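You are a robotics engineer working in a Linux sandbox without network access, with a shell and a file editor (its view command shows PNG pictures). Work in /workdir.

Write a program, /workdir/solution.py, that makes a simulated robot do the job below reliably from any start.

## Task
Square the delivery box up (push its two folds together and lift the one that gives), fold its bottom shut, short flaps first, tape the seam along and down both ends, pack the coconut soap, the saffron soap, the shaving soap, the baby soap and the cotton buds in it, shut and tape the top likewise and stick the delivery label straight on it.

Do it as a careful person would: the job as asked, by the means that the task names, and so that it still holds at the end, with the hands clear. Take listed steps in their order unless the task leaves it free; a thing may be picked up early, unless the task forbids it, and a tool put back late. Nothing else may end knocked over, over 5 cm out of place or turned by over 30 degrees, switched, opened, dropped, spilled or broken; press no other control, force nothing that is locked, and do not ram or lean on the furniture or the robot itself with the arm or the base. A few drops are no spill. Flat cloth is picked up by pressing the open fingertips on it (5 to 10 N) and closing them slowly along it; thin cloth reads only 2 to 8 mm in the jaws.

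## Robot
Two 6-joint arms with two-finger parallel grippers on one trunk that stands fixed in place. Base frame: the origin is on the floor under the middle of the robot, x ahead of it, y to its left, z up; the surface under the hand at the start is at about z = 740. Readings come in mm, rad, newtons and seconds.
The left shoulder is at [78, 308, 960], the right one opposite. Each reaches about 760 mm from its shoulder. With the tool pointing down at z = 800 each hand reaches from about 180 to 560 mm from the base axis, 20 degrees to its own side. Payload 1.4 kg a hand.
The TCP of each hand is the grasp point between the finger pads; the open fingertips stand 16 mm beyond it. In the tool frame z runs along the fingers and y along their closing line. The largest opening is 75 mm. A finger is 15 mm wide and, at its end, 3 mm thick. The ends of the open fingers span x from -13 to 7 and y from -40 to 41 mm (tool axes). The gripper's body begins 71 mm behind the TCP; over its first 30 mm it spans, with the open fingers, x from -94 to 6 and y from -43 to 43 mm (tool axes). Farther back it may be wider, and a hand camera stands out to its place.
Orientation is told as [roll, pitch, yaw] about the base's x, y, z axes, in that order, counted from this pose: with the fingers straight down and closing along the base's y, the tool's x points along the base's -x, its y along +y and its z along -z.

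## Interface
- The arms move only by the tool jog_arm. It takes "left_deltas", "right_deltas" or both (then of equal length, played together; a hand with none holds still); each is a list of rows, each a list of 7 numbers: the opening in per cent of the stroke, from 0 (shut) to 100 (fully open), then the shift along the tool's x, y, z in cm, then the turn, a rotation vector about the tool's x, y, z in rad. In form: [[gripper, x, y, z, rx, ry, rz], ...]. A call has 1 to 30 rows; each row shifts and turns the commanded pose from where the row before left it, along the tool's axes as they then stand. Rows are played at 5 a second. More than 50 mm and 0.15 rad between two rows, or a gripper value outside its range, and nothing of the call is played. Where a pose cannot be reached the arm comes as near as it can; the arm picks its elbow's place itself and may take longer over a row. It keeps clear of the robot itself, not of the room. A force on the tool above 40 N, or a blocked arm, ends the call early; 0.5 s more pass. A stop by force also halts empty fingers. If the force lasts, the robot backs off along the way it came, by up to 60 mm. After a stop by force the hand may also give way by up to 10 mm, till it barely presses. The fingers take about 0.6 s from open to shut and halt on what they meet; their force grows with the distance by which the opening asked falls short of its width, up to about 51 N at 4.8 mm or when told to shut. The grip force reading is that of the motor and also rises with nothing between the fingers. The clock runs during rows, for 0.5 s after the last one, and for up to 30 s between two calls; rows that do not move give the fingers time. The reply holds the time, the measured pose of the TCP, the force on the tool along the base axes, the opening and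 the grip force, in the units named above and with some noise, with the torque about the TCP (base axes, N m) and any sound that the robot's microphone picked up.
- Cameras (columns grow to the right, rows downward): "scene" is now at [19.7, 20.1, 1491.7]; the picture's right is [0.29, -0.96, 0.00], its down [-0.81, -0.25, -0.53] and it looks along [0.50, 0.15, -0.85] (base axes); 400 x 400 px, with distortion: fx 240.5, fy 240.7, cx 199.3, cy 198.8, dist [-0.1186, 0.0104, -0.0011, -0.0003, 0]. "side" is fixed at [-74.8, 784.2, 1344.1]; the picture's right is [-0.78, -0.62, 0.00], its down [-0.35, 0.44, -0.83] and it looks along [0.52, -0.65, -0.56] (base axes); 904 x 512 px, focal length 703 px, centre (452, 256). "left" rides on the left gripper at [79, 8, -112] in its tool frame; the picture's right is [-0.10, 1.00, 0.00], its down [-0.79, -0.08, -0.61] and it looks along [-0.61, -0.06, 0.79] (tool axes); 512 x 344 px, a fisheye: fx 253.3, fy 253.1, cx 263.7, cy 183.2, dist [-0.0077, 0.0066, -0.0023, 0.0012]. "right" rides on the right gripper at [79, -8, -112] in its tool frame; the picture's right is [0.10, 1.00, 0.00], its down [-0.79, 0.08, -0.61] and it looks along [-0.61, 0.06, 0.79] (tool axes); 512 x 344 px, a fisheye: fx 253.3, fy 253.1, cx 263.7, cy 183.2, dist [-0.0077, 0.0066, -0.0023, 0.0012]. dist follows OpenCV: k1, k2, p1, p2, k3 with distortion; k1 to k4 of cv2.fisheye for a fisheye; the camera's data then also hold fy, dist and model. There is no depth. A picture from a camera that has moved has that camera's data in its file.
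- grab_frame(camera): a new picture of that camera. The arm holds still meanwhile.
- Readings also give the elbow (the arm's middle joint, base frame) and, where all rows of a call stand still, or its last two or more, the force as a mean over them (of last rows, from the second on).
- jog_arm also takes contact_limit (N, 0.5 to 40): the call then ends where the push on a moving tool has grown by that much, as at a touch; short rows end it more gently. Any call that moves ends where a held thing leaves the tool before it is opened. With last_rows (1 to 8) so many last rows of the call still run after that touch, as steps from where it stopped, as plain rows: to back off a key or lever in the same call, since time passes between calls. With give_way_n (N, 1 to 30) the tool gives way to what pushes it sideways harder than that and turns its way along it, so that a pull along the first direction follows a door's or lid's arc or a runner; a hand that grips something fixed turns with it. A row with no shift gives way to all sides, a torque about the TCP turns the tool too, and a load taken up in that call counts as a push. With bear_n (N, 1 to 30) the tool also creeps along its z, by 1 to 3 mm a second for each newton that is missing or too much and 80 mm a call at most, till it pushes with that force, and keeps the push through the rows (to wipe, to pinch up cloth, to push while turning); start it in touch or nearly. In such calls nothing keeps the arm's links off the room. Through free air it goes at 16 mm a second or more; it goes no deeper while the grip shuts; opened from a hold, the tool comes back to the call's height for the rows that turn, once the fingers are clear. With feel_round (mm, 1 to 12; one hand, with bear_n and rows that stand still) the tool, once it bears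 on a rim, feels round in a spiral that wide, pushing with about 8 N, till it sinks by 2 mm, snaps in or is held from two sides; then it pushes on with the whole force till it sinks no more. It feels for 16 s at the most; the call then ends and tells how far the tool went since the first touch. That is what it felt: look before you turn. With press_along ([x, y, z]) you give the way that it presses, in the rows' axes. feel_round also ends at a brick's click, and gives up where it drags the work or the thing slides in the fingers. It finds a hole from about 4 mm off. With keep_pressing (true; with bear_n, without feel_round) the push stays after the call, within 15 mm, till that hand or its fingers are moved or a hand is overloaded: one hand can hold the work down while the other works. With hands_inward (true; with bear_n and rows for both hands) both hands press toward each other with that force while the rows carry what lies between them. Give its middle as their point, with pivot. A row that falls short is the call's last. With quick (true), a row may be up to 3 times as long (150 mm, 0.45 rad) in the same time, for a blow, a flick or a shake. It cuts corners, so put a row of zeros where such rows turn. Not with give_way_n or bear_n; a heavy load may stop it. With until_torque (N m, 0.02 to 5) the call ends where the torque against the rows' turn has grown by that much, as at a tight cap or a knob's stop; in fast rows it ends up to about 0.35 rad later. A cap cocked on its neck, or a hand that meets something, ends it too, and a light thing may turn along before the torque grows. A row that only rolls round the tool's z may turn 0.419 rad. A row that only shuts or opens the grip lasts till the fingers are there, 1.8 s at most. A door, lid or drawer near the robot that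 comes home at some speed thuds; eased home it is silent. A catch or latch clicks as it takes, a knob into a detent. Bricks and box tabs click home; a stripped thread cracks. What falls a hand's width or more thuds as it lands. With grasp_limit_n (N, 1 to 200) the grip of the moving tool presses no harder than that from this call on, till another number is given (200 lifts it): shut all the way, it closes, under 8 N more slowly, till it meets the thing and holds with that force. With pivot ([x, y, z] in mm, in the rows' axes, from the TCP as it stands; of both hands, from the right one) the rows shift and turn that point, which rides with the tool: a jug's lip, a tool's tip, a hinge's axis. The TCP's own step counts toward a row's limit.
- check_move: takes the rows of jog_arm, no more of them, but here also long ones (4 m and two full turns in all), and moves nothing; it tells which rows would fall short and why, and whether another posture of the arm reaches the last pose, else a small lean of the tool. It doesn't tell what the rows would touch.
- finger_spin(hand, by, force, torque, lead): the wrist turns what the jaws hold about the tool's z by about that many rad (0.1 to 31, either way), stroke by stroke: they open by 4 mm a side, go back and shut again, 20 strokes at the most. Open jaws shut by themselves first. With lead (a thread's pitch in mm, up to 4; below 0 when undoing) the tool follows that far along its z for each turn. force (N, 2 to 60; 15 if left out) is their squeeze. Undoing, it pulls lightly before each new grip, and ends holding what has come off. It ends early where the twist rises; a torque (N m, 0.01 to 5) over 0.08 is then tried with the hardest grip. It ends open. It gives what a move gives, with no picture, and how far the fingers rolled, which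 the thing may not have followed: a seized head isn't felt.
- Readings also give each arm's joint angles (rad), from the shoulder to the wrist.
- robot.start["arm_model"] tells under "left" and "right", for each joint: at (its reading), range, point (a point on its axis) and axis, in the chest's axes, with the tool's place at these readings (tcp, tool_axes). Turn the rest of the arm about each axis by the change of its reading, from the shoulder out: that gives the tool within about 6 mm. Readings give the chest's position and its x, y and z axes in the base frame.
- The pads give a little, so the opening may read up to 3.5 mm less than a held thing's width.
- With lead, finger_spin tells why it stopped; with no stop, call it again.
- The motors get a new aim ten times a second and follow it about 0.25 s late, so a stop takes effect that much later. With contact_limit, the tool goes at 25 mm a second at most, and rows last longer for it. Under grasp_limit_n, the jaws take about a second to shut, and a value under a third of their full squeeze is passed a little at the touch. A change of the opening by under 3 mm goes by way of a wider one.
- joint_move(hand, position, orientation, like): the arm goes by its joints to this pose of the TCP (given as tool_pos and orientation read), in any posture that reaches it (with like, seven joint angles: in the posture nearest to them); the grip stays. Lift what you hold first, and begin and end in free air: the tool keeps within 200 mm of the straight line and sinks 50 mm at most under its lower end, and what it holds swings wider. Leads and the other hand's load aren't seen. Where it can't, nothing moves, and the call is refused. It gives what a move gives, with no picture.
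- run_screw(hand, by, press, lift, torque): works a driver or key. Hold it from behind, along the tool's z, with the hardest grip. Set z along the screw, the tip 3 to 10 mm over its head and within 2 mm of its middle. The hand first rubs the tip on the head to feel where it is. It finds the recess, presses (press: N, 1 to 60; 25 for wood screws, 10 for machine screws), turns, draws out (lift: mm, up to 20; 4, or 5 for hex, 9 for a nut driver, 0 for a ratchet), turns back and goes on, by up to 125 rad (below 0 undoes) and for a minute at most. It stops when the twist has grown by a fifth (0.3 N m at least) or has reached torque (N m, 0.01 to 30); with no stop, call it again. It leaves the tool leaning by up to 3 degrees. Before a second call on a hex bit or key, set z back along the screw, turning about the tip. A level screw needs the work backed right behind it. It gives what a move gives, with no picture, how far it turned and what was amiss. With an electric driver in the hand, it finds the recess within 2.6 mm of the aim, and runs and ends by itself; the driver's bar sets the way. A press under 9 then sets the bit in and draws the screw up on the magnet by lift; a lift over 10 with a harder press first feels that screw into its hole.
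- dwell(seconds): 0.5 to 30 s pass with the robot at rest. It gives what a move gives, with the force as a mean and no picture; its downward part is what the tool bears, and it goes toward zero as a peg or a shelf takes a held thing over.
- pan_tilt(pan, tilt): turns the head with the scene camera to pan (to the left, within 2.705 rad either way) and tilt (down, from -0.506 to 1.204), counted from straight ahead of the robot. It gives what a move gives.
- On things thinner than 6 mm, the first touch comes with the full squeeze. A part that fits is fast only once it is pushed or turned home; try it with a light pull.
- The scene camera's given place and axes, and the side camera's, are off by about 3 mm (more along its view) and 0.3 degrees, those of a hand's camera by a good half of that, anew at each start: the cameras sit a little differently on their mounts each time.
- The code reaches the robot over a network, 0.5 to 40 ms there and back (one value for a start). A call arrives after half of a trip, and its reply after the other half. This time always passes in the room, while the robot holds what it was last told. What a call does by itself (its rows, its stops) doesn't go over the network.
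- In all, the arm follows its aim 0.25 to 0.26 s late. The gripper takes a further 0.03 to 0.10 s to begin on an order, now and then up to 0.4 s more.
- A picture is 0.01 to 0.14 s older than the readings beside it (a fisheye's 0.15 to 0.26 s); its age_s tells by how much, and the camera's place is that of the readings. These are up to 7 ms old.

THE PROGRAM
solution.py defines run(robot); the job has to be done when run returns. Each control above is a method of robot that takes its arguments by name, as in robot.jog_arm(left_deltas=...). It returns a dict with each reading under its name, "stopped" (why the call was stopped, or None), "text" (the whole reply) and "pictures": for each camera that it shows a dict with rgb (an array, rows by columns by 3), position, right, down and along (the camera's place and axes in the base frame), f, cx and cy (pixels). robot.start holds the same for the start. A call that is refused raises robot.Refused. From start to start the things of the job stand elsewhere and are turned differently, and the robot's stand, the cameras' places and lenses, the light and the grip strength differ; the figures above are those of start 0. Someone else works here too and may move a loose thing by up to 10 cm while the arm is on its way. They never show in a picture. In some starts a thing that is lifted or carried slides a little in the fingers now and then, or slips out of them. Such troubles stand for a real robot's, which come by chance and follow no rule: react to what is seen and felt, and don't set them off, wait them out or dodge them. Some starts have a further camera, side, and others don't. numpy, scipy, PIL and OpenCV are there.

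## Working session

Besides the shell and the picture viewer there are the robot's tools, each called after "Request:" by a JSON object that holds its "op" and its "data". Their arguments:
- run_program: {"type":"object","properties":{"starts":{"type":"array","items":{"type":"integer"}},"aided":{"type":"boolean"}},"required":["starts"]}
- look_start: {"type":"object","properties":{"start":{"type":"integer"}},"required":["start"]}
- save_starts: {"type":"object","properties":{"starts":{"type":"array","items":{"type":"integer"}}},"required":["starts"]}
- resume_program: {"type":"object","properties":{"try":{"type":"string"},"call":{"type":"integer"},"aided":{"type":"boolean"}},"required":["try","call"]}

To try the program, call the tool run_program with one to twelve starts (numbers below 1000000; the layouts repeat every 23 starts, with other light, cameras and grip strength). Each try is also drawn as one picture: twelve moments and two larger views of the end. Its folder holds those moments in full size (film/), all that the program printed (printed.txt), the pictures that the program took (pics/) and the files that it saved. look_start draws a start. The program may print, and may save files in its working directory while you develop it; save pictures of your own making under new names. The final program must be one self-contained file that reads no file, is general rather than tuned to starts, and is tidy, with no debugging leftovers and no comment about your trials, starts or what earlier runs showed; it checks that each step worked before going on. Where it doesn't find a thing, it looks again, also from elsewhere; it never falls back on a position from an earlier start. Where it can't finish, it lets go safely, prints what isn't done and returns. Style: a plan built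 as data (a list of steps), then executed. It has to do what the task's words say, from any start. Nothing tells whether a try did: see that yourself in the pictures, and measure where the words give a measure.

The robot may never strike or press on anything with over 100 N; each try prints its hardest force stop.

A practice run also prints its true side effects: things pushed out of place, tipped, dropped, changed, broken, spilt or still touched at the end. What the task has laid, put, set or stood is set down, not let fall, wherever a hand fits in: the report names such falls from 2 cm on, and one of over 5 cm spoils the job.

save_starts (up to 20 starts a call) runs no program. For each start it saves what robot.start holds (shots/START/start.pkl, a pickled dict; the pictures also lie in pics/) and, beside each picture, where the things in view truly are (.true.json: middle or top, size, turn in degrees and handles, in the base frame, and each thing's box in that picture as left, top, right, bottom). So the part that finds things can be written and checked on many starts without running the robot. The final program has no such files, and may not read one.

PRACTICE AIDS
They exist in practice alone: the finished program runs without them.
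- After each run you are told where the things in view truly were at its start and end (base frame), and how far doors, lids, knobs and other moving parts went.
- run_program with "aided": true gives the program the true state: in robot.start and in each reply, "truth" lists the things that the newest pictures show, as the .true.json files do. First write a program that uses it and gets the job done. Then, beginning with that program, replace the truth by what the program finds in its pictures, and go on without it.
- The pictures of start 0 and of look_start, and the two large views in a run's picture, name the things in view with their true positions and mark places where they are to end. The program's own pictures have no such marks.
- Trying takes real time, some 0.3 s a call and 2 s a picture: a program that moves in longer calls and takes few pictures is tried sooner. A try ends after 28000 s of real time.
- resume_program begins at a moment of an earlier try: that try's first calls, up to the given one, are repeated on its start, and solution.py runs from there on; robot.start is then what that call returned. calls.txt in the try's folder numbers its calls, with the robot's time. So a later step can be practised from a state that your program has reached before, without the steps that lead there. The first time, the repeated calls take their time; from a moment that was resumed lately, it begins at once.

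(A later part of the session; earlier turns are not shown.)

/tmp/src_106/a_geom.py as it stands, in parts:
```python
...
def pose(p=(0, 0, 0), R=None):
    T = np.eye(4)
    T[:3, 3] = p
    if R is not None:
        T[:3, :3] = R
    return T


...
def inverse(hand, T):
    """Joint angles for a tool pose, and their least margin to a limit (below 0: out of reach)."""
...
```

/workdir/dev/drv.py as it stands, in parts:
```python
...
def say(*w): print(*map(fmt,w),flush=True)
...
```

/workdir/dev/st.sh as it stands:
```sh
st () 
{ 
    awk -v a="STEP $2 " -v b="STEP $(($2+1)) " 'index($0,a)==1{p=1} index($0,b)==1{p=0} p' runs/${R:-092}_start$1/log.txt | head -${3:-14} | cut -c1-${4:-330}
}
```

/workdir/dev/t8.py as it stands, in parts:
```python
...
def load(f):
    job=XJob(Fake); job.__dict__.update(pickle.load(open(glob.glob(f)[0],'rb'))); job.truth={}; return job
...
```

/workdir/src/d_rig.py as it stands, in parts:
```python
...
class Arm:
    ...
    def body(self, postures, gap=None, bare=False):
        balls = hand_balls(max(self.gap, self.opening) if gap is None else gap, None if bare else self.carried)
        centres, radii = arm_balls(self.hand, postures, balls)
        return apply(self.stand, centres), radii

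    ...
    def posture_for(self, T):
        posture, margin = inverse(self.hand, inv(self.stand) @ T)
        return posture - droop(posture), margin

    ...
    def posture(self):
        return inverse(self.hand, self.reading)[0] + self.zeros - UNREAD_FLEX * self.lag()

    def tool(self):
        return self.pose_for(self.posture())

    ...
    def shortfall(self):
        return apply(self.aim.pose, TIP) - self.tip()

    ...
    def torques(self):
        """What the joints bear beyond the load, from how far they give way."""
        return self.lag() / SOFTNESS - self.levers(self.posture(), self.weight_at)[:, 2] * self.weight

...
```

Request:
{"op": "run_program", "data": {"starts": [37,40,43,34,38,41,42,32,30], "aided": true}}

```text
start 37: the program ran to its end; ended at 1004 s after 588 calls; force stops 0; side effects: order gun is still touched; picture: runs/107_start37/film.png
truly, at the start (base frame, mm): coconut soap middle [414.0, 269.0, 766.0], turned 80.0 degrees; delivery box inside top [383.0, 111.0, 813.0], turned -92.0 degrees; saffron soap middle [472.0, 354.0, 766.0], turned 178.0 degrees; shaving soap middle [482.0, 278.0, 760.0], turned 126.0 degrees; baby soap middle [572.0, 323.0, 764.0], turned -74.0 degrees; cotton buds middle [629.0, 98.0, 762.0], turned 109.0 degrees; delivery label middle [380.0, -233.0, 815.0], turned -72.0 degrees; pink face cloth middle [431.0, -521.0, 760.0], its own corners [[365.0, -453.0, 748.0], [356.0, -580.0, 744.0], [508.0, -597.0, 745.0], [509.0, -419.0, 743.0]], 33% lying open; label feeder middle [416.0, -221.0, 777.0], turned -72.0 degrees; display hook middle [402.0, 503.0, 751.0], turned -92.0 degrees; display hook middle [402.0, 559.0, 751.0], turned -88.0 degrees; display hook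 middle [402.0, 442.0, 751.0], turned -87.0 degrees; cross bar middle [340.0, 760.0, 752.0], turned -89.0 degrees; header sign middle [398.0, 760.0, 778.0], turned -91.0 degrees; thumb nut middle [515.0, 505.0, 747.0], turned -90.0 degrees; thumb nut middle [515.0, 560.0, 747.0], turned -90.0 degrees
truly, at the end (base frame, mm): delivery box middle [370.0, 40.0, 861.0], turned -9.0 degrees; coconut soap middle [314.0, 437.0, 766.0], turned 103.0 degrees; delivery box inside top [381.0, 111.0, 906.0], turned -9.0 degrees; saffron soap middle [410.0, 397.0, 766.0], turned -179.0 degrees; shaving soap middle [331.0, 344.0, 760.0], turned 119.0 degrees; baby soap middle [572.0, 323.0, 764.0], turned -74.0 degrees; cotton buds middle [629.0, 98.0, 762.0], turned 109.0 degrees; delivery label middle [380.0, -233.0, 815.0], turned -72.0 degrees; red tape gun middle [246.0, 131.0, 1110.0], turned -9.0 degrees; delivery box left bottom flap middle [317.0, 120.0, 908.0], turned to 89.7 degrees (shut 90.0, open 0.0); delivery box back bottom flap middle [389.0, 147.0, 912.0], turned to 89.6 degrees (shut 90.0, open 0.0); delivery box back wall middle [394.0, 182.0, 861.0], turned to 91.1 degrees (shut 90.0, open 0.0); delivery box left wall middle [282.0, 127.0, 861.0], turned to 88.9 degrees (shut 90.0, open 0.0); delivery box front bottom flap middle [376.0, 75.0, 912.0], turned to 90.0 degrees (shut 90.0, open 0.0); delivery box right bottom flap middle [448.0, 102.0, 908.0], turned to 89.7 degrees (shut 90.0, open 0.0); delivery box left top flap middle [282.0, 126.0, 779.0], turned to 0.1 degrees (shut 90.0, open 0.0)
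truly, parts that move: delivery box left top flap turns from 90 (shut) to 0 (open) degrees: 0 at the start, 0 to 0.1 on the way, 0.1 at the end; delivery box left wall turns from 90 (shut) to 0 (open) degrees: 2 at the start, 2 to 135 on the way, 88.9 at the end; delivery box front top flap turns from 90 (shut) to 0 (open) degrees: 0 at the start, 0 to 1.1 on the way, 1 at the end; delivery box back wall turns from 90 (shut) to 0 (open) degrees: 178 at the start, 45 to 178 on the way, 91.1 at the end; delivery box left bottom flap turns from 90 (shut) to 0 (open) degrees: 0 at the start, 0 to 144.6 on the way, 89.7 at the end; delivery box back top flap turns from 90 (shut) to 0 (open) degrees: 0 at the start, 0 to 1.7 on the way, 0.1 at the end; delivery box front bottom flap turns from 90 (shut) to 0 (open) degrees: 0 at the start, -1.8 to 90.3 on the way, 90 at the end; delivery box back bottom flap turns from 90 (shut) to 0 (open) degrees: 0 at the start, 0 to 90.3 on the way, 89.6 at the end
done 588 1004

start 40: the program ran to its end; ended at 1253 s after 750 calls; force stops 0; side effects: order gun is still touched; picture: runs/107_start40/film.png
truly, at the start (base frame, mm): delivery box middle [410.0, 150.0, 742.0], turned -90.0 degrees; coconut soap middle [256.0, 247.0, 766.0], turned -77.0 degrees; delivery box inside top [365.0, 150.0, 813.0], turned -90.0 degrees; saffron soap middle [413.0, 339.0, 766.0], turned -84.0 degrees; shaving soap middle [573.0, 131.0, 760.0], turned -145.0 degrees; baby soap middle [557.0, 419.0, 764.0], turned 158.0 degrees; cotton buds middle [565.0, 296.0, 762.0], turned 86.0 degrees; delivery label middle [313.0, -185.0, 815.0], turned -90.0 degrees; pink face cloth middle [381.0, -471.0, 760.0], its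 own corners [[315.0, -403.0, 748.0], [306.0, -530.0, 744.0], [458.0, -547.0, 745.0], [459.0, -369.0, 743.0]], 33% lying open; delivery box left bottom flap middle [328.0, 180.0, 748.0], turned to 0.0 degrees (shut 90.0, open 0.0); label feeder middle [351.0, -185.0, 777.0], turned -90.0 degrees; delivery box front bottom flap middle [324.0, 150.0, 742.0], turned to 0.0 degrees (shut 90.0, open 0.0); delivery box left wall middle [410.0, 180.0, 748.0], turned to 2.0 degrees (shut 90.0, open 0.0); delivery box left top flap middle [492.0, 180.0, 748.0], turned to 0.0 degrees (shut 90.0, open 0.0); delivery box front top flap middle [496.0, 150.0, 742.0], turned to 0.0 degrees (shut 90.0, open 0.0); display hook middle [352.0, 492.0, 751.0], turned -87.0 degrees
truly, at the end (base frame, mm): delivery box middle [314.0, 54.0, 861.0], turned -11.0 degrees; coconut soap middle [277.0, 310.0, 766.0], turned -113.0 degrees; delivery box inside top [328.0, 124.0, 906.0], turned -11.0 degrees; saffron soap middle [435.0, 383.0, 766.0], turned -26.0 degrees; shaving soap middle [348.0, 383.0, 760.0], turned 115.0 degrees; baby soap middle [557.0, 419.0, 764.0], turned 158.0 degrees; cotton buds middle [565.0, 296.0, 762.0], turned 86.0 degrees; delivery label middle [313.0, -185.0, 815.0], turned -90.0 degrees; red tape gun middle [204.0, 144.0, 1110.0], turned -9.0 degrees; delivery box left bottom flap middle [265.0, 136.0, 908.0], turned to 89.7 degrees (shut 90.0, open 0.0); delivery box back bottom flap middle [339.0, 159.0, 913.0], turned to 89.2 degrees (shut 90.0, open 0.0); delivery box back wall middle [346.0, 194.0, 861.0], turned to 91.8 degrees (shut 90.0, open 0.0); delivery box left wall middle [230.0, 144.0, 861.0], turned to 88.2 degrees (shut 90.0, open 0.0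); delivery box front bottom flap middle [321.0, 89.0, 912.0], turned to 89.8 degrees (shut 90.0, open 0.0); delivery box right bottom flap middle [395.0, 112.0, 908.0], turned to 89.7 degrees (shut 90.0, open 0.0); delivery box left top flap middle [230.0, 144.0, 779.0], turned to 0.3 degrees (shut 90.0, open 0.0)
truly, parts that move: delivery box left bottom flap turns from 90 (shut) to 0 (open) degrees: 0 at the start, 0 to 144.4 on the way, 89.7 at the end; delivery box front bottom flap turns from 90 (shut) to 0 (open) degrees: 0 at the start, 0 to 90.3 on the way, 89.8 at the end; delivery box left wall turns from 90 (shut) to 0 (open) degrees: 2 at the start, 2 to 135 on the way, 88.2 at the end; delivery box left top flap turns from 90 (shut) to 0 (open) degrees: 0 at the start, 0 to 0.4 on the way, 0.3 at the end; delivery box front top flap turns from 90 (shut) to 0 (open) degrees: 0 at the start, 0 to 1.1 on the way, 0.7 at the end; delivery box back wall turns from 90 (shut) to 0 (open) degrees: 178 at the start, 45 to 178 on the way, 91.8 at the end; delivery box back top flap turns from 90 (shut) to 0 (open) degrees: 0 at the start, 0 to 2 on the way, 0.1 at the end; delivery box right top flap turns from 90 (shut) to 0 (open) degrees: -0 at the start, -0 to -0 on the way, 0 at the end
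done 750 1253

start 43: the program ran to its end; ended at 795 s after 475 calls; force stops 0; side effects: order gun is still touched; picture: runs/107_start43/film.png
truly, at the start (base frame, mm): coconut soap middle [514.0, 236.0, 766.0], turned -64.0 degrees; delivery box inside top [393.0, 61.0, 813.0], turned -90.0 degrees; saffron soap middle [394.0, 216.0, 766.0], turned -34.0 degrees; shaving soap middle [698.0, 341.0, 760.0], turned 79.0 degrees; baby soap middle [621.0, 70.0, 764.0], turned 67.0 degrees; cotton buds middle [652.0, 242.0, 762.0], turned -93.0 degrees; delivery label middle [456.0, -300.0, 815.0], turned -77.0 degrees; pink face cloth middle [481.0, -571.0, 760.0], its own corners [[416.0, -503.0, 748.0], [407.0, -630.0, 744.0], [559.0, -647.0, 745.0], [559.0, -469.0, 743.0]], 33% lying open; label feeder middle [493.0, -292.0, 777.0], turned -77.0 degrees; delivery box left bottom flap middle [355.0, 91.0, 748.0], turned to 0.0 degrees (shut 90.0, open 0.0); delivery box front bottom flap middle [351.0, 61.0, 742.0], turned to 0.0 degrees (shut 90.0, open 0.0); delivery box left wall middle [437.0, 91.0, 748.0], turned to 2.0 degrees (shut 90.0, open 0.0); display hook middle [452.0, 392.0, 751.0], turned -87.0 degrees; teal face cloth middle [675.0, -571.0, 759.0], its own corners [[605.0, -502.0, 747.0], [596.0, -630.0, 744.0], [760.0, -640.0, 743.0], [753.0, -470.0, 743.0]], 34% lying open; delivery box left top flap middle [520.0, 91.0, 748.0], turned to 0.0 degrees (shut 90.0, open 0.0); display hook middle [452.0, 454.0, 751.0], turned -92.0 degrees
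truly, at the end (base frame, mm): delivery box middle [406.0, 8.0, 861.0], turned -15.0 degrees; coconut soap middle [530.0, 325.0, 766.0], turned -75.0 degrees; delivery box inside top [424.0, 78.0, 906.0], turned -15.0 degrees; saffron soap middle [366.0, 325.0, 766.0], turned 81.0 degrees; shaving soap middle [698.0, 341.0, 760.0], turned 79.0 degrees; baby soap middle [621.0, 70.0, 764.0], turned 67.0 degrees; cotton buds middle [652.0, 242.0, 762.0], turned -93.0 degrees; delivery label middle [456.0, -300.0, 815.0], turned -77.0 degrees; delivery box right bottom flap middle [490.0, 62.0, 908.0], turned to 89.8 degrees (shut 90.0, open 0.0); delivery box right wall middle [524.0, 52.0, 861.0], turned to 89.0 degrees (shut 90.0, open 0.0); red tape gun middle [279.0, 113.0, 1038.0], turned -26.0 degrees; delivery box back bottom flap middle [435.0, 112.0, 912.0], turned to 89.9 degrees (shut 90.0, open 0.0); delivery box front bottom flap middle [415.0, 43.0, 912.0], turned to 90.1 degrees (shut 90.0, open 0.0); delivery box back wall middle [444.0, 147.0, 861.0], turned to 91.0 degrees (shut 90.0, open 0.0); delivery box left bottom flap middle [361.0, 94.0, 908.0], turned to 89.8 degrees (shut 90.0, open 0.0); delivery box back top flap middle [444.0, 147.0, 775.0], turned to -0.1 degrees (shut 90.0, open 0.0)
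truly, parts that move: delivery box left bottom flap turns from 90 (shut) to 0 (open) degrees: 0 at the start, 0 to 144.1 on the way, 89.8 at the end; delivery box front bottom flap turns from 90 (shut) to 0 (open) degrees: 0 at the start, -1.5 to 90.3 on the way, 90.1 at the end; delivery box left wall turns from 90 (shut) to 0 (open) degrees: 2 at the start, 2 to 135 on the way, 89 at the end; delivery box left top flap turns from 90 (shut) to 0 (open) degrees: 0 at the start, 0 to 0.4 on the way, 0.3 at the end; delivery box back bottom flap turns from 90 (shut) to 0 (open) degrees: 0 at the start, 0 to 90.3 on the way, 89.9 at the end; delivery box front top flap turns from 90 (shut) to 0 (open) degrees: 0 at the start, 0 to 2.1 on the way, 1 at the end; delivery box back wall turns from 90 (shut) to 0 (open) degrees: 178 at the start, 45 to 178 on the way, 91 at the end; delivery box right bottom flap turns from 90 (shut) to 0 (open) degrees: -0 at the start, -0 to 140.5 on the way, 89.8 at the end
FAILED step 10 call 475:

start 34: the program ran to its end; ended at 977 s after 607 calls; force stops 0; side effects: order gun is still touched; order carton right is still touched; picture: runs/107_start34/film.png
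truly, at the start (base frame, mm): coconut soap middle [311.0, 319.0, 766.0], turned -172.0 degrees; delivery box inside top [365.0, 50.0, 813.0], turned -90.0 degrees; saffron soap middle [409.0, 184.0, 766.0], turned 7.0 degrees; shaving soap middle [577.0, 275.0, 760.0], turned 127.0 degrees; baby soap middle [569.0, 87.0, 764.0], turned 66.0 degrees; cotton buds middle [303.0, 217.0, 762.0], turned -33.0 degrees; delivery label middle [313.0, -285.0, 815.0], turned -90.0 degrees; delivery box back bottom flap middle [324.0, -90.0, 751.0], turned to 0.0 degrees (shut 90.0, open 0.0); delivery box right bottom flap middle [328.0, -120.0, 744.0], turned to -0.0 degrees (shut 90.0, open 0.0); delivery box front bottom flap middle [324.0, 50.0, 742.0], turned to 0.0 degrees (shut 90.0, open 0.0); delivery box left bottom flap middle [328.0, 80.0, 748.0], turned to 0.0 degrees (shut 90.0, open 0.0); delivery box back wall middle [410.0, -90.0, 751.0], turned to 178.0 degrees (shut 90.0, open 0.0); delivery box left wall middle [410.0, 80.0, 748.0], turned to 2.0 degrees (shut 90.0, open 0.0); delivery box back top flap middle [496.0, -90.0, 751.0], turned to 0.0 degrees (shut 90.0, open 0.0); delivery box right top flap middle [492.0, -120.0, 744.0], turned to -0.0 degrees (shut 90.0, open 0.0); label feeder middle [351.0, -285.0, 777.0], turned -90.0 degrees
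truly, at the end (base frame, mm): delivery box middle [433.0, 46.0, 861.0], turned -9.0 degrees; coconut soap middle [311.0, 319.0, 766.0], turned -172.0 degrees; delivery box inside top [444.0, 117.0, 906.0], turned -9.0 degrees; saffron soap middle [293.0, 254.0, 766.0], turned 3.0 degrees; shaving soap middle [577.0, 275.0, 760.0], turned 127.0 degrees; baby soap middle [461.0, 320.0, 764.0], turned -4.0 degrees; cotton buds middle [267.0, 419.0, 762.0], turned 92.0 degrees; delivery label middle [313.0, -285.0, 815.0], turned -90.0 degrees; delivery box right bottom flap middle [512.0, 107.0, 908.0], turned to 89.8 degrees (shut 90.0, open 0.0); red tape gun middle [298.0, 135.0, 1035.0], turned -10.0 degrees; delivery box front bottom flap middle [438.0, 81.0, 912.0], turned to 90.1 degrees (shut 90.0, open 0.0); delivery box back bottom flap middle [456.0, 151.0, 912.0], turned to 89.8 degrees (shut 90.0, open 0.0); delivery box right top flap middle [547.0, 100.0, 779.0], turned to 0.0 degrees (shut 90.0, open 0.0); delivery box back wall middle [461.0, 186.0, 861.0], turned to 92.8 degrees (shut 90.0, open 0.0); delivery box left bottom flap middle [381.0, 125.0, 908.0], turned to 89.8 degrees (shut 90.0, open 0.0); delivery box front top flap middle [433.0, 46.0, 775.0], turned to 0.9 degrees (shut 90.0, open 0.0)
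truly, parts that move: delivery box back bottom flap turns from 90 (shut) to 0 (open) degrees: 0 at the start, -1.4 to 90.3 on the way, 89.8 at the end; delivery box right bottom flap turns from 90 (shut) to 0 (open) degrees: -0 at the start, -0 to 143.2 on the way, 89.8 at the end; delivery box front bottom flap turns from 90 (shut) to 0 (open) degrees: 0 at the start, 0 to 90.3 on the way, 90.1 at the end; delivery box left bottom flap turns from 90 (shut) to 0 (open) degrees: 0 at the start, 0 to 144.3 on the way, 89.8 at the end; delivery box back wall turns from 90 (shut) to 0 (open) degrees: 178 at the start, 45 to 178 on the way, 92.8 at the end; delivery box left wall turns from 90 (shut) to 0 (open) degrees: 2 at the start, 2 to 135 on the way, 87.2 at the end; delivery box back top flap turns from 90 (shut) to 0 (open) degrees: 0 at the start, -1 to 1.6 on the way, 0.6 at the end; delivery box right top flap turns from 90 (shut) to 0 (open) degrees: -0 at the start, -0 to -0 on the way, 0 at the end
FAILED step 10 call 607:

start 38: the program ran to its end; ended at 1017 s after 588 calls; force stops 0; side effects: order gun is still touched; picture: runs/107_start38/film.png
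truly, at the start (base frame, mm): delivery box middle [510.0, 200.0, 742.0], turned -90.0 degrees; coconut soap middle [381.0, 387.0, 766.0], turned -164.0 degrees; delivery box inside top [465.0, 200.0, 813.0], turned -90.0 degrees; saffron soap middle [682.0, 191.0, 766.0], turned 144.0 degrees; shaving soap middle [601.0, 343.0, 760.0], turned 98.0 degrees; baby soap middle [486.0, 488.0, 764.0], turned 4.0 degrees; cotton buds middle [653.0, 465.0, 762.0], turned 56.0 degrees; delivery label middle [413.0, -135.0, 815.0], turned -90.0 degrees; delivery box back bottom flap middle [424.0, 60.0, 751.0], turned to 0.0 degrees (shut 90.0, open 0.0); label feeder middle [451.0, -135.0, 777.0], turned -90.0 degrees; delivery box left bottom flap middle [428.0, 230.0, 748.0], turned to 0.0 degrees (shut 90.0, open 0.0); delivery box front bottom flap middle [424.0, 200.0, 742.0], turned to 0.0 degrees (shut 90.0, open 0.0); delivery box back wall middle [510.0, 60.0, 751.0], turned to 178.0 degrees (shut 90.0, open 0.0); delivery box left wall middle [510.0, 230.0, 748.0], turned to 2.0 degrees (shut 90.0, open 0.0); delivery box back top flap middle [596.0, 60.0, 751.0], turned to 0.0 degrees (shut 90.0, open 0.0); delivery box left top flap middle [592.0, 230.0, 748.0], turned to 0.0 degrees (shut 90.0, open 0.0)
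truly, at the end (base frame, mm): delivery box middle [360.0, 64.0, 861.0], turned -11.0 degrees; coconut soap middle [366.0, 442.0, 766.0], turned -109.0 degrees; delivery box inside top [373.0, 135.0, 906.0], turned -11.0 degrees; saffron soap middle [682.0, 191.0, 766.0], turned 144.0 degrees; shaving soap middle [598.0, 356.0, 760.0], turned 80.0 degrees; baby soap middle [486.0, 488.0, 764.0], turned 4.0 degrees; cotton buds middle [653.0, 465.0, 762.0], turned 56.0 degrees; delivery label middle [413.0, -135.0, 815.0], turned -90.0 degrees; red tape gun middle [239.0, 169.0, 1106.0], turned -34.0 degrees; delivery box left bottom flap middle [311.0, 145.0, 908.0], turned to 89.7 degrees (shut 90.0, open 0.0); delivery box back bottom flap middle [386.0, 169.0, 912.0], turned to 89.9 degrees (shut 90.0, open 0.0); delivery box left wall middle [276.0, 153.0, 861.0], turned to 87.3 degrees (shut 90.0, open 0.0); delivery box back wall middle [393.0, 204.0, 861.0], turned to 92.7 degrees (shut 90.0, open 0.0); delivery box front bottom flap middle [366.0, 99.0, 912.0], turned to 90.1 degrees (shut 90.0, open 0.0); delivery box right bottom flap middle [441.0, 123.0, 908.0], turned to 89.7 degrees (shut 90.0, open 0.0); delivery box left top flap middle [277.0, 153.0, 779.0], turned to 1.1 degrees (shut 90.0, open 0.0)
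truly, parts that move: delivery box back bottom flap turns from 90 (shut) to 0 (open) degrees: 0 at the start, 0 to 90.4 on the way, 89.9 at the end; delivery box left bottom flap turns from 90 (shut) to 0 (open) degrees: 0 at the start, 0 to 144.6 on the way, 89.7 at the end; delivery box front bottom flap turns from 90 (shut) to 0 (open) degrees: 0 at the start, -1.5 to 90.3 on the way, 90.1 at the end; delivery box back wall turns from 90 (shut) to 0 (open) degrees: 178 at the start, 45 to 178 on the way, 92.7 at the end; delivery box left wall turns from 90 (shut) to 0 (open) degrees: 2 at the start, 2 to 135 on the way, 87.3 at the end; delivery box back top flap turns from 90 (shut) to 0 (open) degrees: 0 at the start, -0.2 to 1.6 on the way, 1.1 at the end; delivery box left top flap turns from 90 (shut) to 0 (open) degrees: 0 at the start, 0 to 1.4 on the way, 1.1 at the end; delivery box front top flap turns from 90 (shut) to 0 (open) degrees: 0 at the start, 0 to 1.5 on the way, 0.4 at the end
FAILED step 10 call 588:

start 41: the program ran to its end; ended at 818 s after 462 calls; force stops 0; side effects: order gun is still touched; picture: runs/107_start41/film.png
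truly, at the start (base frame, mm): delivery box middle [488.0, 178.0, 742.0], turned -80.0 degrees; coconut soap middle [406.0, 412.0, 766.0], turned 115.0 degrees; delivery box inside top [444.0, 170.0, 814.0], turned -80.0 degrees; saffron soap middle [305.0, 161.0, 766.0], turned -100.0 degrees; shaving soap middle [481.0, 344.0, 760.0], turned -115.0 degrees; baby soap middle [358.0, 320.0, 764.0], turned -85.0 degrees; cotton buds middle [569.0, 410.0, 762.0], turned -6.0 degrees; delivery label middle [400.0, -200.0, 815.0], turned -95.0 degrees; delivery box back bottom flap middle [427.0, 25.0, 750.0], turned to 0.0 degrees (shut 90.0, open 0.0); delivery box right bottom flap middle [436.0, -4.0, 744.0], turned to -0.0 degrees (shut 90.0, open 0.0); delivery box left bottom flap middle [401.0, 193.0, 749.0], turned to 0.0 degrees (shut 90.0, open 0.0); delivery box front bottom flap middle [403.0, 163.0, 742.0], turned to 0.0 degrees (shut 90.0, open 0.0); display hook middle [402.0, 492.0, 751.0], turned -87.0 degrees; delivery box back wall middle [512.0, 40.0, 750.0], turned to 178.0 degrees (shut 90.0, open 0.0); delivery box left wall middle [482.0, 207.0, 749.0], turned to 2.0 degrees (shut 90.0, open 0.0); delivery box right wall middle [517.0, 10.0, 744.0], turned to 2.0 degrees (shut 90.0, open 0.0)
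truly, at the end (base frame, mm): delivery box middle [400.0, 63.0, 861.0], turned -2.0 degrees; coconut soap middle [407.0, 405.0, 766.0], turned 180.0 degrees; delivery box inside top [402.0, 135.0, 906.0], turned -2.0 degrees; saffron soap middle [339.0, -86.0, 766.0], turned 3.0 degrees; shaving soap middle [312.0, 402.0, 760.0], turned -82.0 degrees; baby soap middle [315.0, 498.0, 764.0], turned 77.0 degrees; cotton buds middle [569.0, 410.0, 762.0], turned -6.0 degrees; delivery label middle [400.0, -200.0, 815.0], turned -95.0 degrees; red tape gun middle [260.0, 145.0, 1108.0], turned -35.0 degrees; delivery box left bottom flap middle [339.0, 135.0, 908.0], turned to 89.8 degrees (shut 90.0, open 0.0); delivery box back bottom flap middle [410.0, 171.0, 912.0], turned to 90.0 degrees (shut 90.0, open 0.0); delivery box back wall middle [411.0, 206.0, 861.0], turned to 92.7 degrees (shut 90.0, open 0.0); delivery box left wall middle [304.0, 138.0, 861.0], turned to 87.3 degrees (shut 90.0, open 0.0); delivery box front bottom flap middle [401.0, 99.0, 912.0], turned to 90.2 degrees (shut 90.0, open 0.0); delivery box right bottom flap middle [472.0, 134.0, 908.0], turned to 89.8 degrees (shut 90.0, open 0.0); delivery box left top flap middle [304.0, 138.0, 779.0], turned to 0.3 degrees (shut 90.0, open 0.0)
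truly, parts that move: delivery box back bottom flap turns from 90 (shut) to 0 (open) degrees: 0 at the start, -1.4 to 90.3 on the way, 90 at the end; delivery box right bottom flap turns from 90 (shut) to 0 (open) degrees: -0 at the start, -0 to 141.1 on the way, 89.8 at the end; delivery box left bottom flap turns from 90 (shut) to 0 (open) degrees: 0 at the start, 0 to 144.4 on the way, 89.8 at the end; delivery box front bottom flap turns from 90 (shut) to 0 (open) degrees: 0 at the start, 0 to 90.3 on the way, 90.2 at the end; delivery box back wall turns from 90 (shut) to 0 (open) degrees: 178 at the start, 45 to 178 on the way, 92.7 at the end; delivery box left wall turns from 90 (shut) to 0 (open) degrees: 2 at the start, 2 to 135 on the way, 87.3 at the end; delivery box right wall turns from 90 (shut) to 0 (open) degrees: 2 at the start, 2 to 135 on the way, 87.3 at the end; delivery box front top flap turns from 90 (shut) to 0 (open) degrees: 0 at the start, -0.1 to 1.7 on the way, 0.1 at the end
FAILED step 10 call 461:

start 42: the program ran to its end; ended at 931 s after 494 calls; force stops 0; side effects: order gun is still touched; picture: runs/107_start42/film.png
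truly, at the start (base frame, mm): coconut soap middle [429.0, 468.0, 766.0], turned -85.0 degrees; delivery box inside top [470.0, 158.0, 814.0], turned -73.0 degrees; saffron soap middle [455.0, 369.0, 766.0], turned 79.0 degrees; shaving soap middle [608.0, 447.0, 760.0], turned 49.0 degrees; baby soap middle [507.0, 457.0, 764.0], turned -159.0 degrees; cotton buds middle [686.0, 249.0, 762.0], turned -96.0 degrees; delivery label middle [426.0, -172.0, 815.0], turned -102.0 degrees; delivery box back bottom flap middle [471.0, 13.0, 750.0], turned to 0.0 degrees (shut 90.0, open 0.0); delivery box front bottom flap middle [430.0, 147.0, 742.0], turned to 0.0 degrees (shut 90.0, open 0.0); delivery box left bottom flap middle [426.0, 177.0, 748.0], turned to 0.0 degrees (shut 90.0, open 0.0); label feeder middle [463.0, -180.0, 777.0], turned -102.0 degrees; delivery box back wall middle [553.0, 37.0, 750.0], turned to 178.0 degrees (shut 90.0, open 0.0); delivery box right wall middle [562.0, 8.0, 744.0], turned to 2.0 degrees (shut 90.0, open 0.0); delivery box left wall middle [504.0, 200.0, 748.0], turned to 2.0 degrees (shut 90.0, open 0.0); display hook middle [452.0, 542.0, 751.0], turned -87.0 degrees; display hook middle [452.0, 603.0, 751.0], turned -92.0 degrees
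truly, at the end (base frame, mm): delivery box middle [414.0, 202.0, 861.0], turned -179.0 degrees; coconut soap middle [429.0, 468.0, 766.0], turned -85.0 degrees; delivery box inside top [415.0, 130.0, 906.0], turned -179.0 degrees; saffron soap middle [363.0, 381.0, 766.0], turned 76.0 degrees; shaving soap middle [608.0, 447.0, 760.0], turned 49.0 degrees; baby soap middle [507.0, 457.0, 764.0], turned -159.0 degrees; cotton buds middle [686.0, 249.0, 762.0], turned -96.0 degrees; delivery label middle [426.0, -172.0, 815.0], turned -102.0 degrees; red tape gun middle [264.0, 119.0, 1109.0], turned -5.0 degrees; delivery box front bottom flap middle [415.0, 166.0, 912.0], turned to 90.2 degrees (shut 90.0, open 0.0); delivery box right bottom flap middle [348.0, 129.0, 908.0], turned to 89.8 degrees (shut 90.0, open 0.0); delivery box right wall middle [312.0, 129.0, 861.0], turned to 88.8 degrees (shut 90.0, open 0.0); delivery box back bottom flap middle [413.0, 94.0, 912.0], turned to 89.9 degrees (shut 90.0, open 0.0); delivery box left bottom flap middle [480.0, 131.0, 908.0], turned to 89.8 degrees (shut 90.0, open 0.0); delivery box front top flap middle [414.0, 201.0, 775.0], turned to 0.8 degrees (shut 90.0, open 0.0); delivery box right top flap middle [312.0, 129.0, 779.0], turned to 0.7 degrees (shut 90.0, open 0.0)
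truly, parts that move: delivery box back bottom flap turns from 90 (shut) to 0 (open) degrees: 0 at the start, -1.4 to 90.3 on the way, 89.9 at the end; delivery box front bottom flap turns from 90 (shut) to 0 (open) degrees: 0 at the start, 0 to 90.3 on the way, 90.2 at the end; delivery box left bottom flap turns from 90 (shut) to 0 (open) degrees: 0 at the start, 0 to 143.4 on the way, 89.8 at the end; delivery box back wall turns from 90 (shut) to 0 (open) degrees: 178 at the start, 45 to 178 on the way, 91.2 at the end; delivery box right wall turns from 90 (shut) to 0 (open) degrees: 2 at the start, 2 to 135 on the way, 88.8 at the end; delivery box left wall turns from 90 (shut) to 0 (open) degrees: 2 at the start, 2 to 135 on the way, 88.8 at the end; delivery box left top flap turns from 90 (shut) to 0 (open) degrees: 0 at the start, 0 to 0.1 on the way, 0.1 at the end; delivery box front top flap turns from 90 (shut) to 0 (open) degrees: 0 at the start, -0.1 to 1.8 on the way, 0.8 at the end
done 494 931

start 32: the program ran to its end; ended at 327 s after 191 calls; force stops 0; side effects: order shaving is still touched; picture: runs/107_start32/film.png
truly, at the start (base frame, mm): delivery box middle [312.0, 64.0, 742.0], turned -78.0 degrees; coconut soap middle [274.0, 240.0, 766.0], turned -108.0 degrees; delivery box inside top [268.0, 54.0, 813.0], turned -78.0 degrees; saffron soap middle [363.0, 229.0, 766.0], turned 80.0 degrees; shaving soap middle [527.0, 27.0, 760.0], turned 174.0 degrees; baby soap middle [465.0, 234.0, 764.0], turned 142.0 degrees; cotton buds middle [535.0, 114.0, 762.0], turned 97.0 degrees; delivery label middle [312.0, -307.0, 815.0], turned -114.0 degrees; delivery box back bottom flap middle [257.0,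 -91.0, 751.0], turned to 0.0 degrees (shut 90.0, open 0.0); delivery box back wall middle [342.0, -73.0, 751.0], turned to 178.0 degrees (shut 90.0, open 0.0); display hook middle [302.0, 342.0, 751.0], turned -87.0 degrees; delivery box front bottom flap middle [227.0, 45.0, 742.0], turned to 0.0 degrees (shut 90.0, open 0.0); red price ticket middle [415.0, 335.0, 755.0], turned -87.0 degrees; delivery box left top flap middle [386.0, 111.0, 748.0], turned to 0.0 degrees (shut 90.0, open 0.0); delivery box left wall middle [305.0, 93.0, 748.0], turned to 2.0 degrees (shut 90.0, open 0.0); delivery box back top flap middle [426.0, -55.0, 751.0], turned to 0.0 degrees (shut 90.0, open 0.0)
truly, at the end (base frame, mm): delivery box middle [312.0, 64.0, 742.0], turned -78.0 degrees; coconut soap middle [259.0, 261.0, 766.0], turned -96.0 degrees; delivery box inside top [268.0, 54.0, 813.0], turned -78.0 degrees; saffron soap middle [549.0, 255.0, 766.0], turned 90.0 degrees; shaving soap middle [544.0, -100.0, 816.0], turned -101.0 degrees; baby soap middle [477.0, 264.0, 764.0], turned 59.0 degrees; cotton buds middle [226.0, 378.0, 762.0], turned 81.0 degrees; delivery label middle [312.0, -307.0, 815.0], turned -114.0 degrees; delivery box right top flap middle [429.0, -85.0, 744.0], turned to -0.0 degrees (shut 90.0, open 0.0); delivery box back top flap middle [426.0, -55.0, 751.0], turned to 0.0 degrees (shut 90.0, open 0.0); display hook middle [302.0, 404.0, 751.0], turned -92.0 degrees; display hook middle [302.0, 342.0, 751.0], turned -87.0 degrees; display hook middle [302.0, 459.0, 751.0], turned -88.0 degrees; delivery box leaflet middle [689.0, 45.0, 873.0], turned -90.0 degrees; red tape gun middle [572.0, -282.0, 769.0], turned -69.0 degrees; delivery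 box right wall middle [348.0, -103.0, 744.0], turned to 2.0 degrees (shut 90.0, open 0.0)
truly, parts that move: delivery box back bottom flap turns from 90 (shut) to 0 (open) degrees: 0 at the start, 0 to 0 on the way, 0 at the end; delivery box back wall turns from 90 (shut) to 0 (open) degrees: 178 at the start, 178 to 178 on the way, 178 at the end; delivery box front bottom flap turns from 90 (shut) to 0 (open) degrees: 0 at the start, 0 to 0 on the way, 0 at the end; delivery box left top flap turns from 90 (shut) to 0 (open) degrees: 0 at the start, 0 to 0 on the way, 0 at the end; delivery box left wall turns from 90 (shut) to 0 (open) degrees: 2 at the start, 2 to 2 on the way, 2 at the end; delivery box back top flap turns from 90 (shut) to 0 (open) degrees: 0 at the start, 0 to 0 on the way, 0 at the end; delivery box front top flap turns from 90 (shut) to 0 (open) degrees: 0 at the start, 0 to 0 on the way, 0 at the end; delivery box left bottom flap turns from 90 (shut) to 0 (open) degrees: 0 at the start, 0 to 0 on the way, 0 at the end
FAILED step 2 call 191:

start 30: the program ran to its end; ended at 845 s after 460 calls; force stops 0; side effects: order gun is still touched; picture: runs/107_start30/film.png
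truly, at the start (base frame, mm): delivery box middle [377.0, 28.0, 742.0], turned -106.0 degrees; coconut soap middle [497.0, 286.0, 766.0], turned -32.0 degrees; delivery box inside top [334.0, 41.0, 813.0], turned -106.0 degrees; saffron soap middle [403.0, 223.0, 766.0], turned -107.0 degrees; shaving soap middle [488.0, 185.0, 760.0], turned 162.0 degrees; baby soap middle [566.0, 103.0, 764.0], turned -153.0 degrees; cotton buds middle [390.0, 326.0, 762.0], turned -175.0 degrees; delivery label middle [305.0, -319.0, 815.0], turned -72.0 degrees; delivery box back bottom flap middle [256.0, -83.0, 751.0], turned to 0.0 degrees (shut 90.0, open 0.0); header sign middle [348.0, 710.0, 778.0], turned -91.0 degrees; display hook middle [352.0, 509.0, 751.0], turned -88.0 degrees; cross bar middle [290.0, 710.0, 752.0], turned -89.0 degrees; delivery box right bottom flap middle [252.0, -113.0, 744.0], turned to -0.0 degrees (shut 90.0, open 0.0); delivery box back wall middle [339.0, -106.0, 751.0], turned to 178.0 degrees (shut 90.0, open 0.0); delivery box front bottom flap middle [294.0, 52.0, 742.0], turned to 0.0 degrees (shut 90.0, open 0.0); delivery box left bottom flap middle [306.0, 80.0, 748.0], turned to 0.0 degrees (shut 90.0, open 0.0)
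truly, at the end (base frame, mm): coconut soap middle [497.0, 286.0, 766.0], turned -32.0 degrees; delivery box inside top [428.0, 104.0, 906.0], turned 2.0 degrees; saffron soap middle [314.0, 260.0, 766.0], turned -14.0 degrees; shaving soap middle [301.0, 335.0, 760.0], turned -88.0 degrees; baby soap middle [580.0, 254.0, 764.0], turned -122.0 degrees; cotton buds middle [390.0, 326.0, 762.0], turned -175.0 degrees; delivery label middle [305.0, -319.0, 815.0], turned -72.0 degrees; red tape gun middle [283.0, 98.0, 1111.0], turned 1.0 degrees; delivery box back bottom flap middle [429.0, 140.0, 912.0], turned to 89.9 degrees (shut 90.0, open 0.0); delivery box back wall middle [428.0, 176.0, 861.0], turned to 90.8 degrees (shut 90.0, open 0.0); delivery box left bottom flap middle [363.0, 102.0, 908.0], turned to 89.9 degrees (shut 90.0, open 0.0); delivery box left wall middle [327.0, 101.0, 861.0], turned to 89.2 degrees (shut 90.0, open 0.0); delivery box front bottom flap middle [429.0, 68.0, 912.0], turned to 90.2 degrees (shut 90.0, open 0.0); delivery box right bottom flap middle [495.0, 106.0, 908.0], turned to 89.9 degrees (shut 90.0, open 0.0); delivery box back top flap middle [428.0, 176.0, 775.0], turned to 0.7 degrees (shut 90.0, open 0.0); display hook middle [352.0, 392.0, 751.0], turned -87.0 degrees
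truly, parts that move: delivery box back bottom flap turns from 90 (shut) to 0 (open) degrees: 0 at the start, 0 to 90.3 on the way, 89.9 at the end; delivery box right bottom flap turns from 90 (shut) to 0 (open) degrees: -0 at the start, -0 to 141.4 on the way, 89.9 at the end; delivery box back wall turns from 90 (shut) to 0 (open) degrees: 178 at the start, 45 to 178 on the way, 90.8 at the end; delivery box front bottom flap turns from 90 (shut) to 0 (open) degrees: 0 at the start, -1.5 to 90.3 on the way, 90.2 at the end; delivery box left bottom flap turns from 90 (shut) to 0 (open) degrees: 0 at the start, 0 to 143.4 on the way, 89.9 at the end; delivery box left wall turns from 90 (shut) to 0 (open) degrees: 2 at the start, 2 to 135 on the way, 89.2 at the end; delivery box left top flap turns from 90 (shut) to 0 (open) degrees: 0 at the start, 0 to 0.9 on the way, 0.8 at the end; delivery box front top flap turns from 90 (shut) to 0 (open) degrees: 0 at the start, 0 to 1.4 on the way, 0.6 at the end
done 460 845
```

```bash
cd /workdir; . dev/st.sh; cat >> dev/st.sh <<'E'
walls () { for d in runs/${R}_start*; do s=${d##*start}; echo -n "$s: "; for k in $*; do echo -n "[$k:"; st $s $k 200 1900 | grep -o "missed [0-9]\|TROUBLE" | head -7| sed 's/missed //;s/TROUBLE/T/' | tr -d '\n'; echo -n "] "; done; echo -n " troubles: "; grep -c TROUBLE $d/log.txt;  done; for d in runs/${R}_start*; do grep "TROUBLE\|  !" $d/log.txt | cut -c1-190 | sed "s/^/${d##*start}/" | head -6; done; }
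E
. dev/st.sh; R=107; walls 7 10 11
```

```text
30: [7:0] [10:111] [11:121]  troubles: 0
32: [7:] [10:] [11:]  troubles: 2
34: [7:10] [10:233T23T] [11:]  troubles: 3
37: [7:0] [10:112] [11:222T112]  troubles: 1
38: [7:T0] [10:223T222] [11:]  troubles: 4
40: [7:0] [10:233T121] [11:233T112]  troubles: 3
41: [7:0] [10:T222T] [11:]  troubles: 2
42: [7:0] [10:112] [11:111]  troubles: 0
43: [7:0] [10:222T12T] [11:]  troubles: 2
32   189 TROUBLE the shaving soap met something on its way down make_room:120 move_packet:175 put_aside:184 set_down:97 
32   191 TROUBLE the bench has no free place for the shaving soap recover:225 put_aside:181 
34  ! 103 jog_arm stopped in row 7 (left hand): the held thing left the tool 
34   104 TROUBLE stopped in row 7 (left hand): the held thing left the tool; the commanded pose is now the measured one make_room:120 move_packet:174 lift_packet:145 follow:234 play:193 
34   509 TROUBLE too little tape came off on the box's end tape_end:310 | S 
34  ! 606 jog_arm ['left hand out of reach, approached as far as the arm can: row 4 (row 4: the arm would meet the other arm; short by 5.0 mm and 0.017 rad)'] 
34   607 TROUBLE a hand could not go all the way tape_end:307 down_the_near_end:368 follow:236 play:193 
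37   496 TROUBLE too little tape came off on the box's end tape_end:310 
38   227 TROUBLE the tape gun lies out of reach tape_end:302 ready_to_tape:267 take_gun:148 reach_for_gun:120 reach_for:69 choose:141 
38   348 TROUBLE the box does not look as it should tape_flaps_shut:324 ready_to_tape:274 see_box:174 
38  ! 436 jog_arm ['the left forearm leant on something, up to 5 N'] 
38  ! 439 joint_move ['the left forearm leant on something, up to 4 N'] | S | missed 2 
38  ! 462 jog_arm ['the left forearm leant on something, up to 6 N'] 
38  ! 465 joint_move ['the left forearm leant on something, up to 5 N'] | S | missed 2 
40   309 TROUBLE the box does not look as it should tape_flaps_shut:324 ready_to_tape:274 see_box:174 
40   459 TROUBLE too little tape came off on the box's end tape_end:310 | S 
40   620 TROUBLE too little tape came off on the box's end tape_end:310 | S 
41   369 TROUBLE it found no way there; nothing moved tape_end:307 down_the_near_end:364 travel:370 follow:236 _heave:214 _by_joints:197 call:24 call:62 call:168 call:67 _answer:53 
41  ! 417 jog_arm ['the left forearm leant on something, up to 5 N'] | missed 2 
41   461 TROUBLE too little tape came off on the box's end tape_end:310 
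43  ! 329 jog_arm ['the left forearm leant on something, up to 8 N'] 
43  ! 332 joint_move ['the left forearm leant on something, up to 7 N'] 
43  ! 343 jog_arm ['the left forearm leant on something, up to 5 N'] | S | missed 2 
43   396 TROUBLE too little tape came off on the box's end tape_end:310 
43  ! 474 jog_arm ['left hand out of reach, approached as far as the arm can: row 20 (row 20: the arm would meet the other arm; short by 4.0 mm and 0.0 rad)'] 
43   475 TROUBLE a hand could not go all the way tape_end:307 down_the_near_end:364 travel:370 follow:234 play:193 
```

```bash
cd /workdir && ls runs/107_*/leant*; cat > /tmp/v.py <<'E'
from t8 import *
ims=[]
for f in sorted(glob.glob('/workdir/runs/107_*/leant*'))[:7]:
    P,d=pickle.load(open(f,'rb')); job=load(os.path.dirname(f)+'/ck10.pkl'); job.__dict__.update(d); R=job.arms['right']
    G=R.tool()@inv(job.held['right'][1]); Ga=R.aim.pose@inv(job.held['right'][1])
    t=[t for r in P.values() for t in r['truth'] if 'gun' in t['name']]
    say(f[-22:],'aim',Ga[:3,3],'kin',G[:3,3],t and vec(*t[0]['centre']),'sag',R.sag(R.aim.pose),job.most_sag,'q',R.posture(),'qaim',R.posture_for(R.aim.pose)[0],'cmd',inverse('right',R.command)[0])
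    if 'side' in P and len(ims)<1: ims.append(P['side']['pictures']['side']['rgb'])
if ims: cv2.imwrite('/workdir/view/a.jpg',np.hstack(ims)[...,::-1])
E
dev/py /tmp/v.py
```

```text
runs/107_start38/leant438.pkl
runs/107_start38/leant464.pkl
runs/107_start41/leant419.pkl
runs/107_start43/leant331.pkl
runs/107_start43/leant345.pkl
7_start38/leant438.pkl aim [289 160 1043] kin [289 160 1036] [290 130 1035] sag 42 41 q [1.00 0.04 2.2 -0.62 0.50 -0.13] qaim [1.00 0.02 2.2 -0.63 0.49 -0.13] cmd [0.99 -0.03 2.2 -0.77 0.52 -0.15]
7_start38/leant464.pkl aim [284 166 1043] kin [283 165 1040] [283 135 1036] sag 44 41 q [1.0 0.02 2.2 -0.62 0.42 -0.13] qaim [1.0 0.02 2.2 -0.63 0.41 -0.13] cmd [1.0 -0.03 2.2 -0.77 0.44 -0.15]
7_start41/leant419.pkl aim [272 182 1043] kin [269 181 1039] [261 146 1038] sag 44 41 q [1.1 0.06 2.1 -0.61 0.44 -0.13] qaim [1.0 0.06 2.1 -0.62 0.44 -0.13] cmd [1.0 0.01 2.1 -0.69 0.47 -0.18]
7_start43/leant331.pkl aim [297 134 1043] kin [294 135 1038] [283 110 1037] sag 43 41 q [0.97 -0.03 2.2 -0.61 0.46 -0.12] qaim [0.97 -0.04 2.2 -0.61 0.43 -0.12] cmd [0.99 -0.08 2.2 -0.69 0.37 -0.17]
7_start43/leant345.pkl aim [297 134 1043] kin [302 127 1029] [290 103 1028] sag 43 41 q [0.97 -0.04 2.2 -0.61 0.40 -0.13] qaim [0.97 -0.04 2.2 -0.61 0.43 -0.12] cmd [1.00 -0.08 2.2 -0.71 0.36 -0.17]
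```

View /workdir/view/a.jpg

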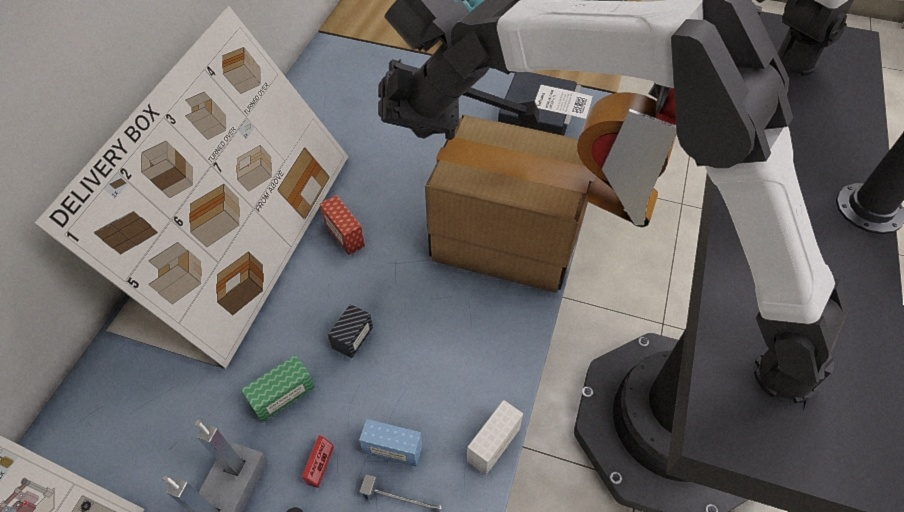

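```bash
cd /workdir && cat > /tmp/v.py <<'E'
from t8 import *
ims=[]
for f in sorted(glob.glob('/workdir/runs/107_*/leant*'))[:7]:
    P,d=pickle.load(open(f,'rb')); job=load(os.path.dirname(f)+'/ck10.pkl'); job.__dict__.update(d); R=job.arms['right']; L=job.arms['left']
    c,r=R.body(R.posture()); d,s=L.body(L.posture(),0); D=cdist(c[0],d[0])-r[:,None]-s; i,j=np.unravel_index(D.argmin(),D.shape)
    say(f[-16:],D.min(),i,c[0][i],j,d[0][j],'Lq',L.posture(),'short',L.shortfall(),'tq',L.torques(),'Rtq',R.torques(),P['scene'].get('left_elbow'))
    ims.append(cv2.resize(P['scene']['pictures']['scene']['rgb'][130:400,60:330],None,fx=1.6,fy=1.6,interpolation=cv2.INTER_CUBIC))
cv2.imwrite('/workdir/view/a.jpg',np.hstack([ims[0],ims[2],ims[3]])[...,::-1])
E
dev/py /tmp/v.py; . dev/st.sh; R=107; st 30 10 12 200; st 42 10 12 200
```

```text
t38/leant438.pkl 45 65 [253 146 1177] 70 [304 225 1206] Lq [-0.33 0.65 1.3 0.61 0.06 -0.73] short [2.4 -5.5 -8.8] tq [-1.1 2.5 -1.7 -0.01 0.15 0.02] Rtq [0.19 -1.1 -0.01 -0.02 -0.06 -0.04] None
t38/leant464.pkl 45 65 [246 150 1180] 69 [270 239 1219] Lq [-0.32 0.64 1.3 0.60 0.05 -0.70] short [-2.0 -12 -7.0] tq [-2.0 1.7 -0.82 -0.04 0.05 0.04] Rtq [0.21 -0.25 -0.14 -0.06 -0.11 -0.00] None
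t41/leant419.pkl 38 67 [227 165 1181] 68 [211 260 1189] Lq [-0.29 0.54 1.5 0.54 0.05 -0.70] short [3.8 -3.9 1.1] tq [-0.78 1.4 -2.5 0.12 0.12 0.03] Rtq [-0.33 0.19 -0.30 -0.12 0.02 0.01] None
t43/leant331.pkl 45 65 [255 119 1183] 69 [291 211 1198] Lq [-0.38 0.76 1.1 0.68 0.06 -0.73] short [-5.2 -15 3.8] tq [-2.5 -0.64 0.22 -0.07 0.09 0.05] Rtq [0.08 -0.67 0.09 -0.05 -0.23 0.05] None
t43/leant345.pkl 41 65 [264 116 1174] 70 [315 192 1194] Lq [-0.42 0.73 1.1 0.67 0.08 -0.73] short [-0.70 1.6 -9.8] tq [0.19 1.5 -0.07 0.02 -0.02 0.05] Rtq [0.67 -0.02 -1.4 -0.23 0.20 0.03] None
STEP 10 call 359 t 648: tape the bottom seam down its near end 
   363 box 0.84 [0 0 0 90] | err [2 1 1] f=90 r=90 b=90 l=90 c=89 
   363 hold gun 0.51 [-0.11 -0.10 -0.09] [0.09 -0.03 0.05] [-0.29 0.30 -1.0] 
   363 helper 35 [34 4.8 -28] | S | missed 1 
   381 box 0.90 [-5 -5 0 90] | err [-2 0 1] f=90 r=90 b=90 l=90 c=89 
   381 hold gun 0.52 [-0.52 0.01 -0.75] [0.20 -0.22 0.65] [-0.20 -0.15 -0.43] 
   381 helper 33 [34 4.8 -28] | S | missed 1 
   398 box 0.86 [-3 -3 0 90] | err [3 -2 1] f=90 r=90 b=90 l=90 c=89 
   398 hold gun 0.78 [0.18 -0.22 0.30] [-0.03 0.21 0.08] [-0.25 -0.12 -0.50] 
   398 helper 33 [34 4.8 -28] | S | missed 1 
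   cpu 13 
STEP 10 call 392 t 732: tape the bottom seam down its near end 
   396 box 0.88 [0 0 0 89] | err [-1 0 1] f=90 r=90 b=90 l=90 c=89 
   396 hold gun 0.74 [0.07 -0.08 -0.09] [0.02 -0.03 0.02] [0.15 1.2 0.56] 
   396 helper 35 [34 4.8 -28] | S | S | missed 1 
   413 box 0.89 [-3 1 0 89] | err [-1 1 1] f=90 r=90 b=90 l=90 c=89 
   413 hold gun 0.49 [0.19 0.21 -0.22] [0.01 -0.13 0.61] [0.28 0.12 0.46] 
   413 helper 33 [34 4.8 -28] | S | missed 1 
   429 box 0.88 [-2 1 0 89] | err [0 1 1] f=90 r=90 b=90 l=90 c=89 
   429 hold gun 0.55 [-0.16 0.22 0.13] [0.34 -0.47 -0.24] [0.91 0.03 0.54] 
   429 helper 34 [34 4.8 -28] | rS | missed 2 
   cpu 12 
```

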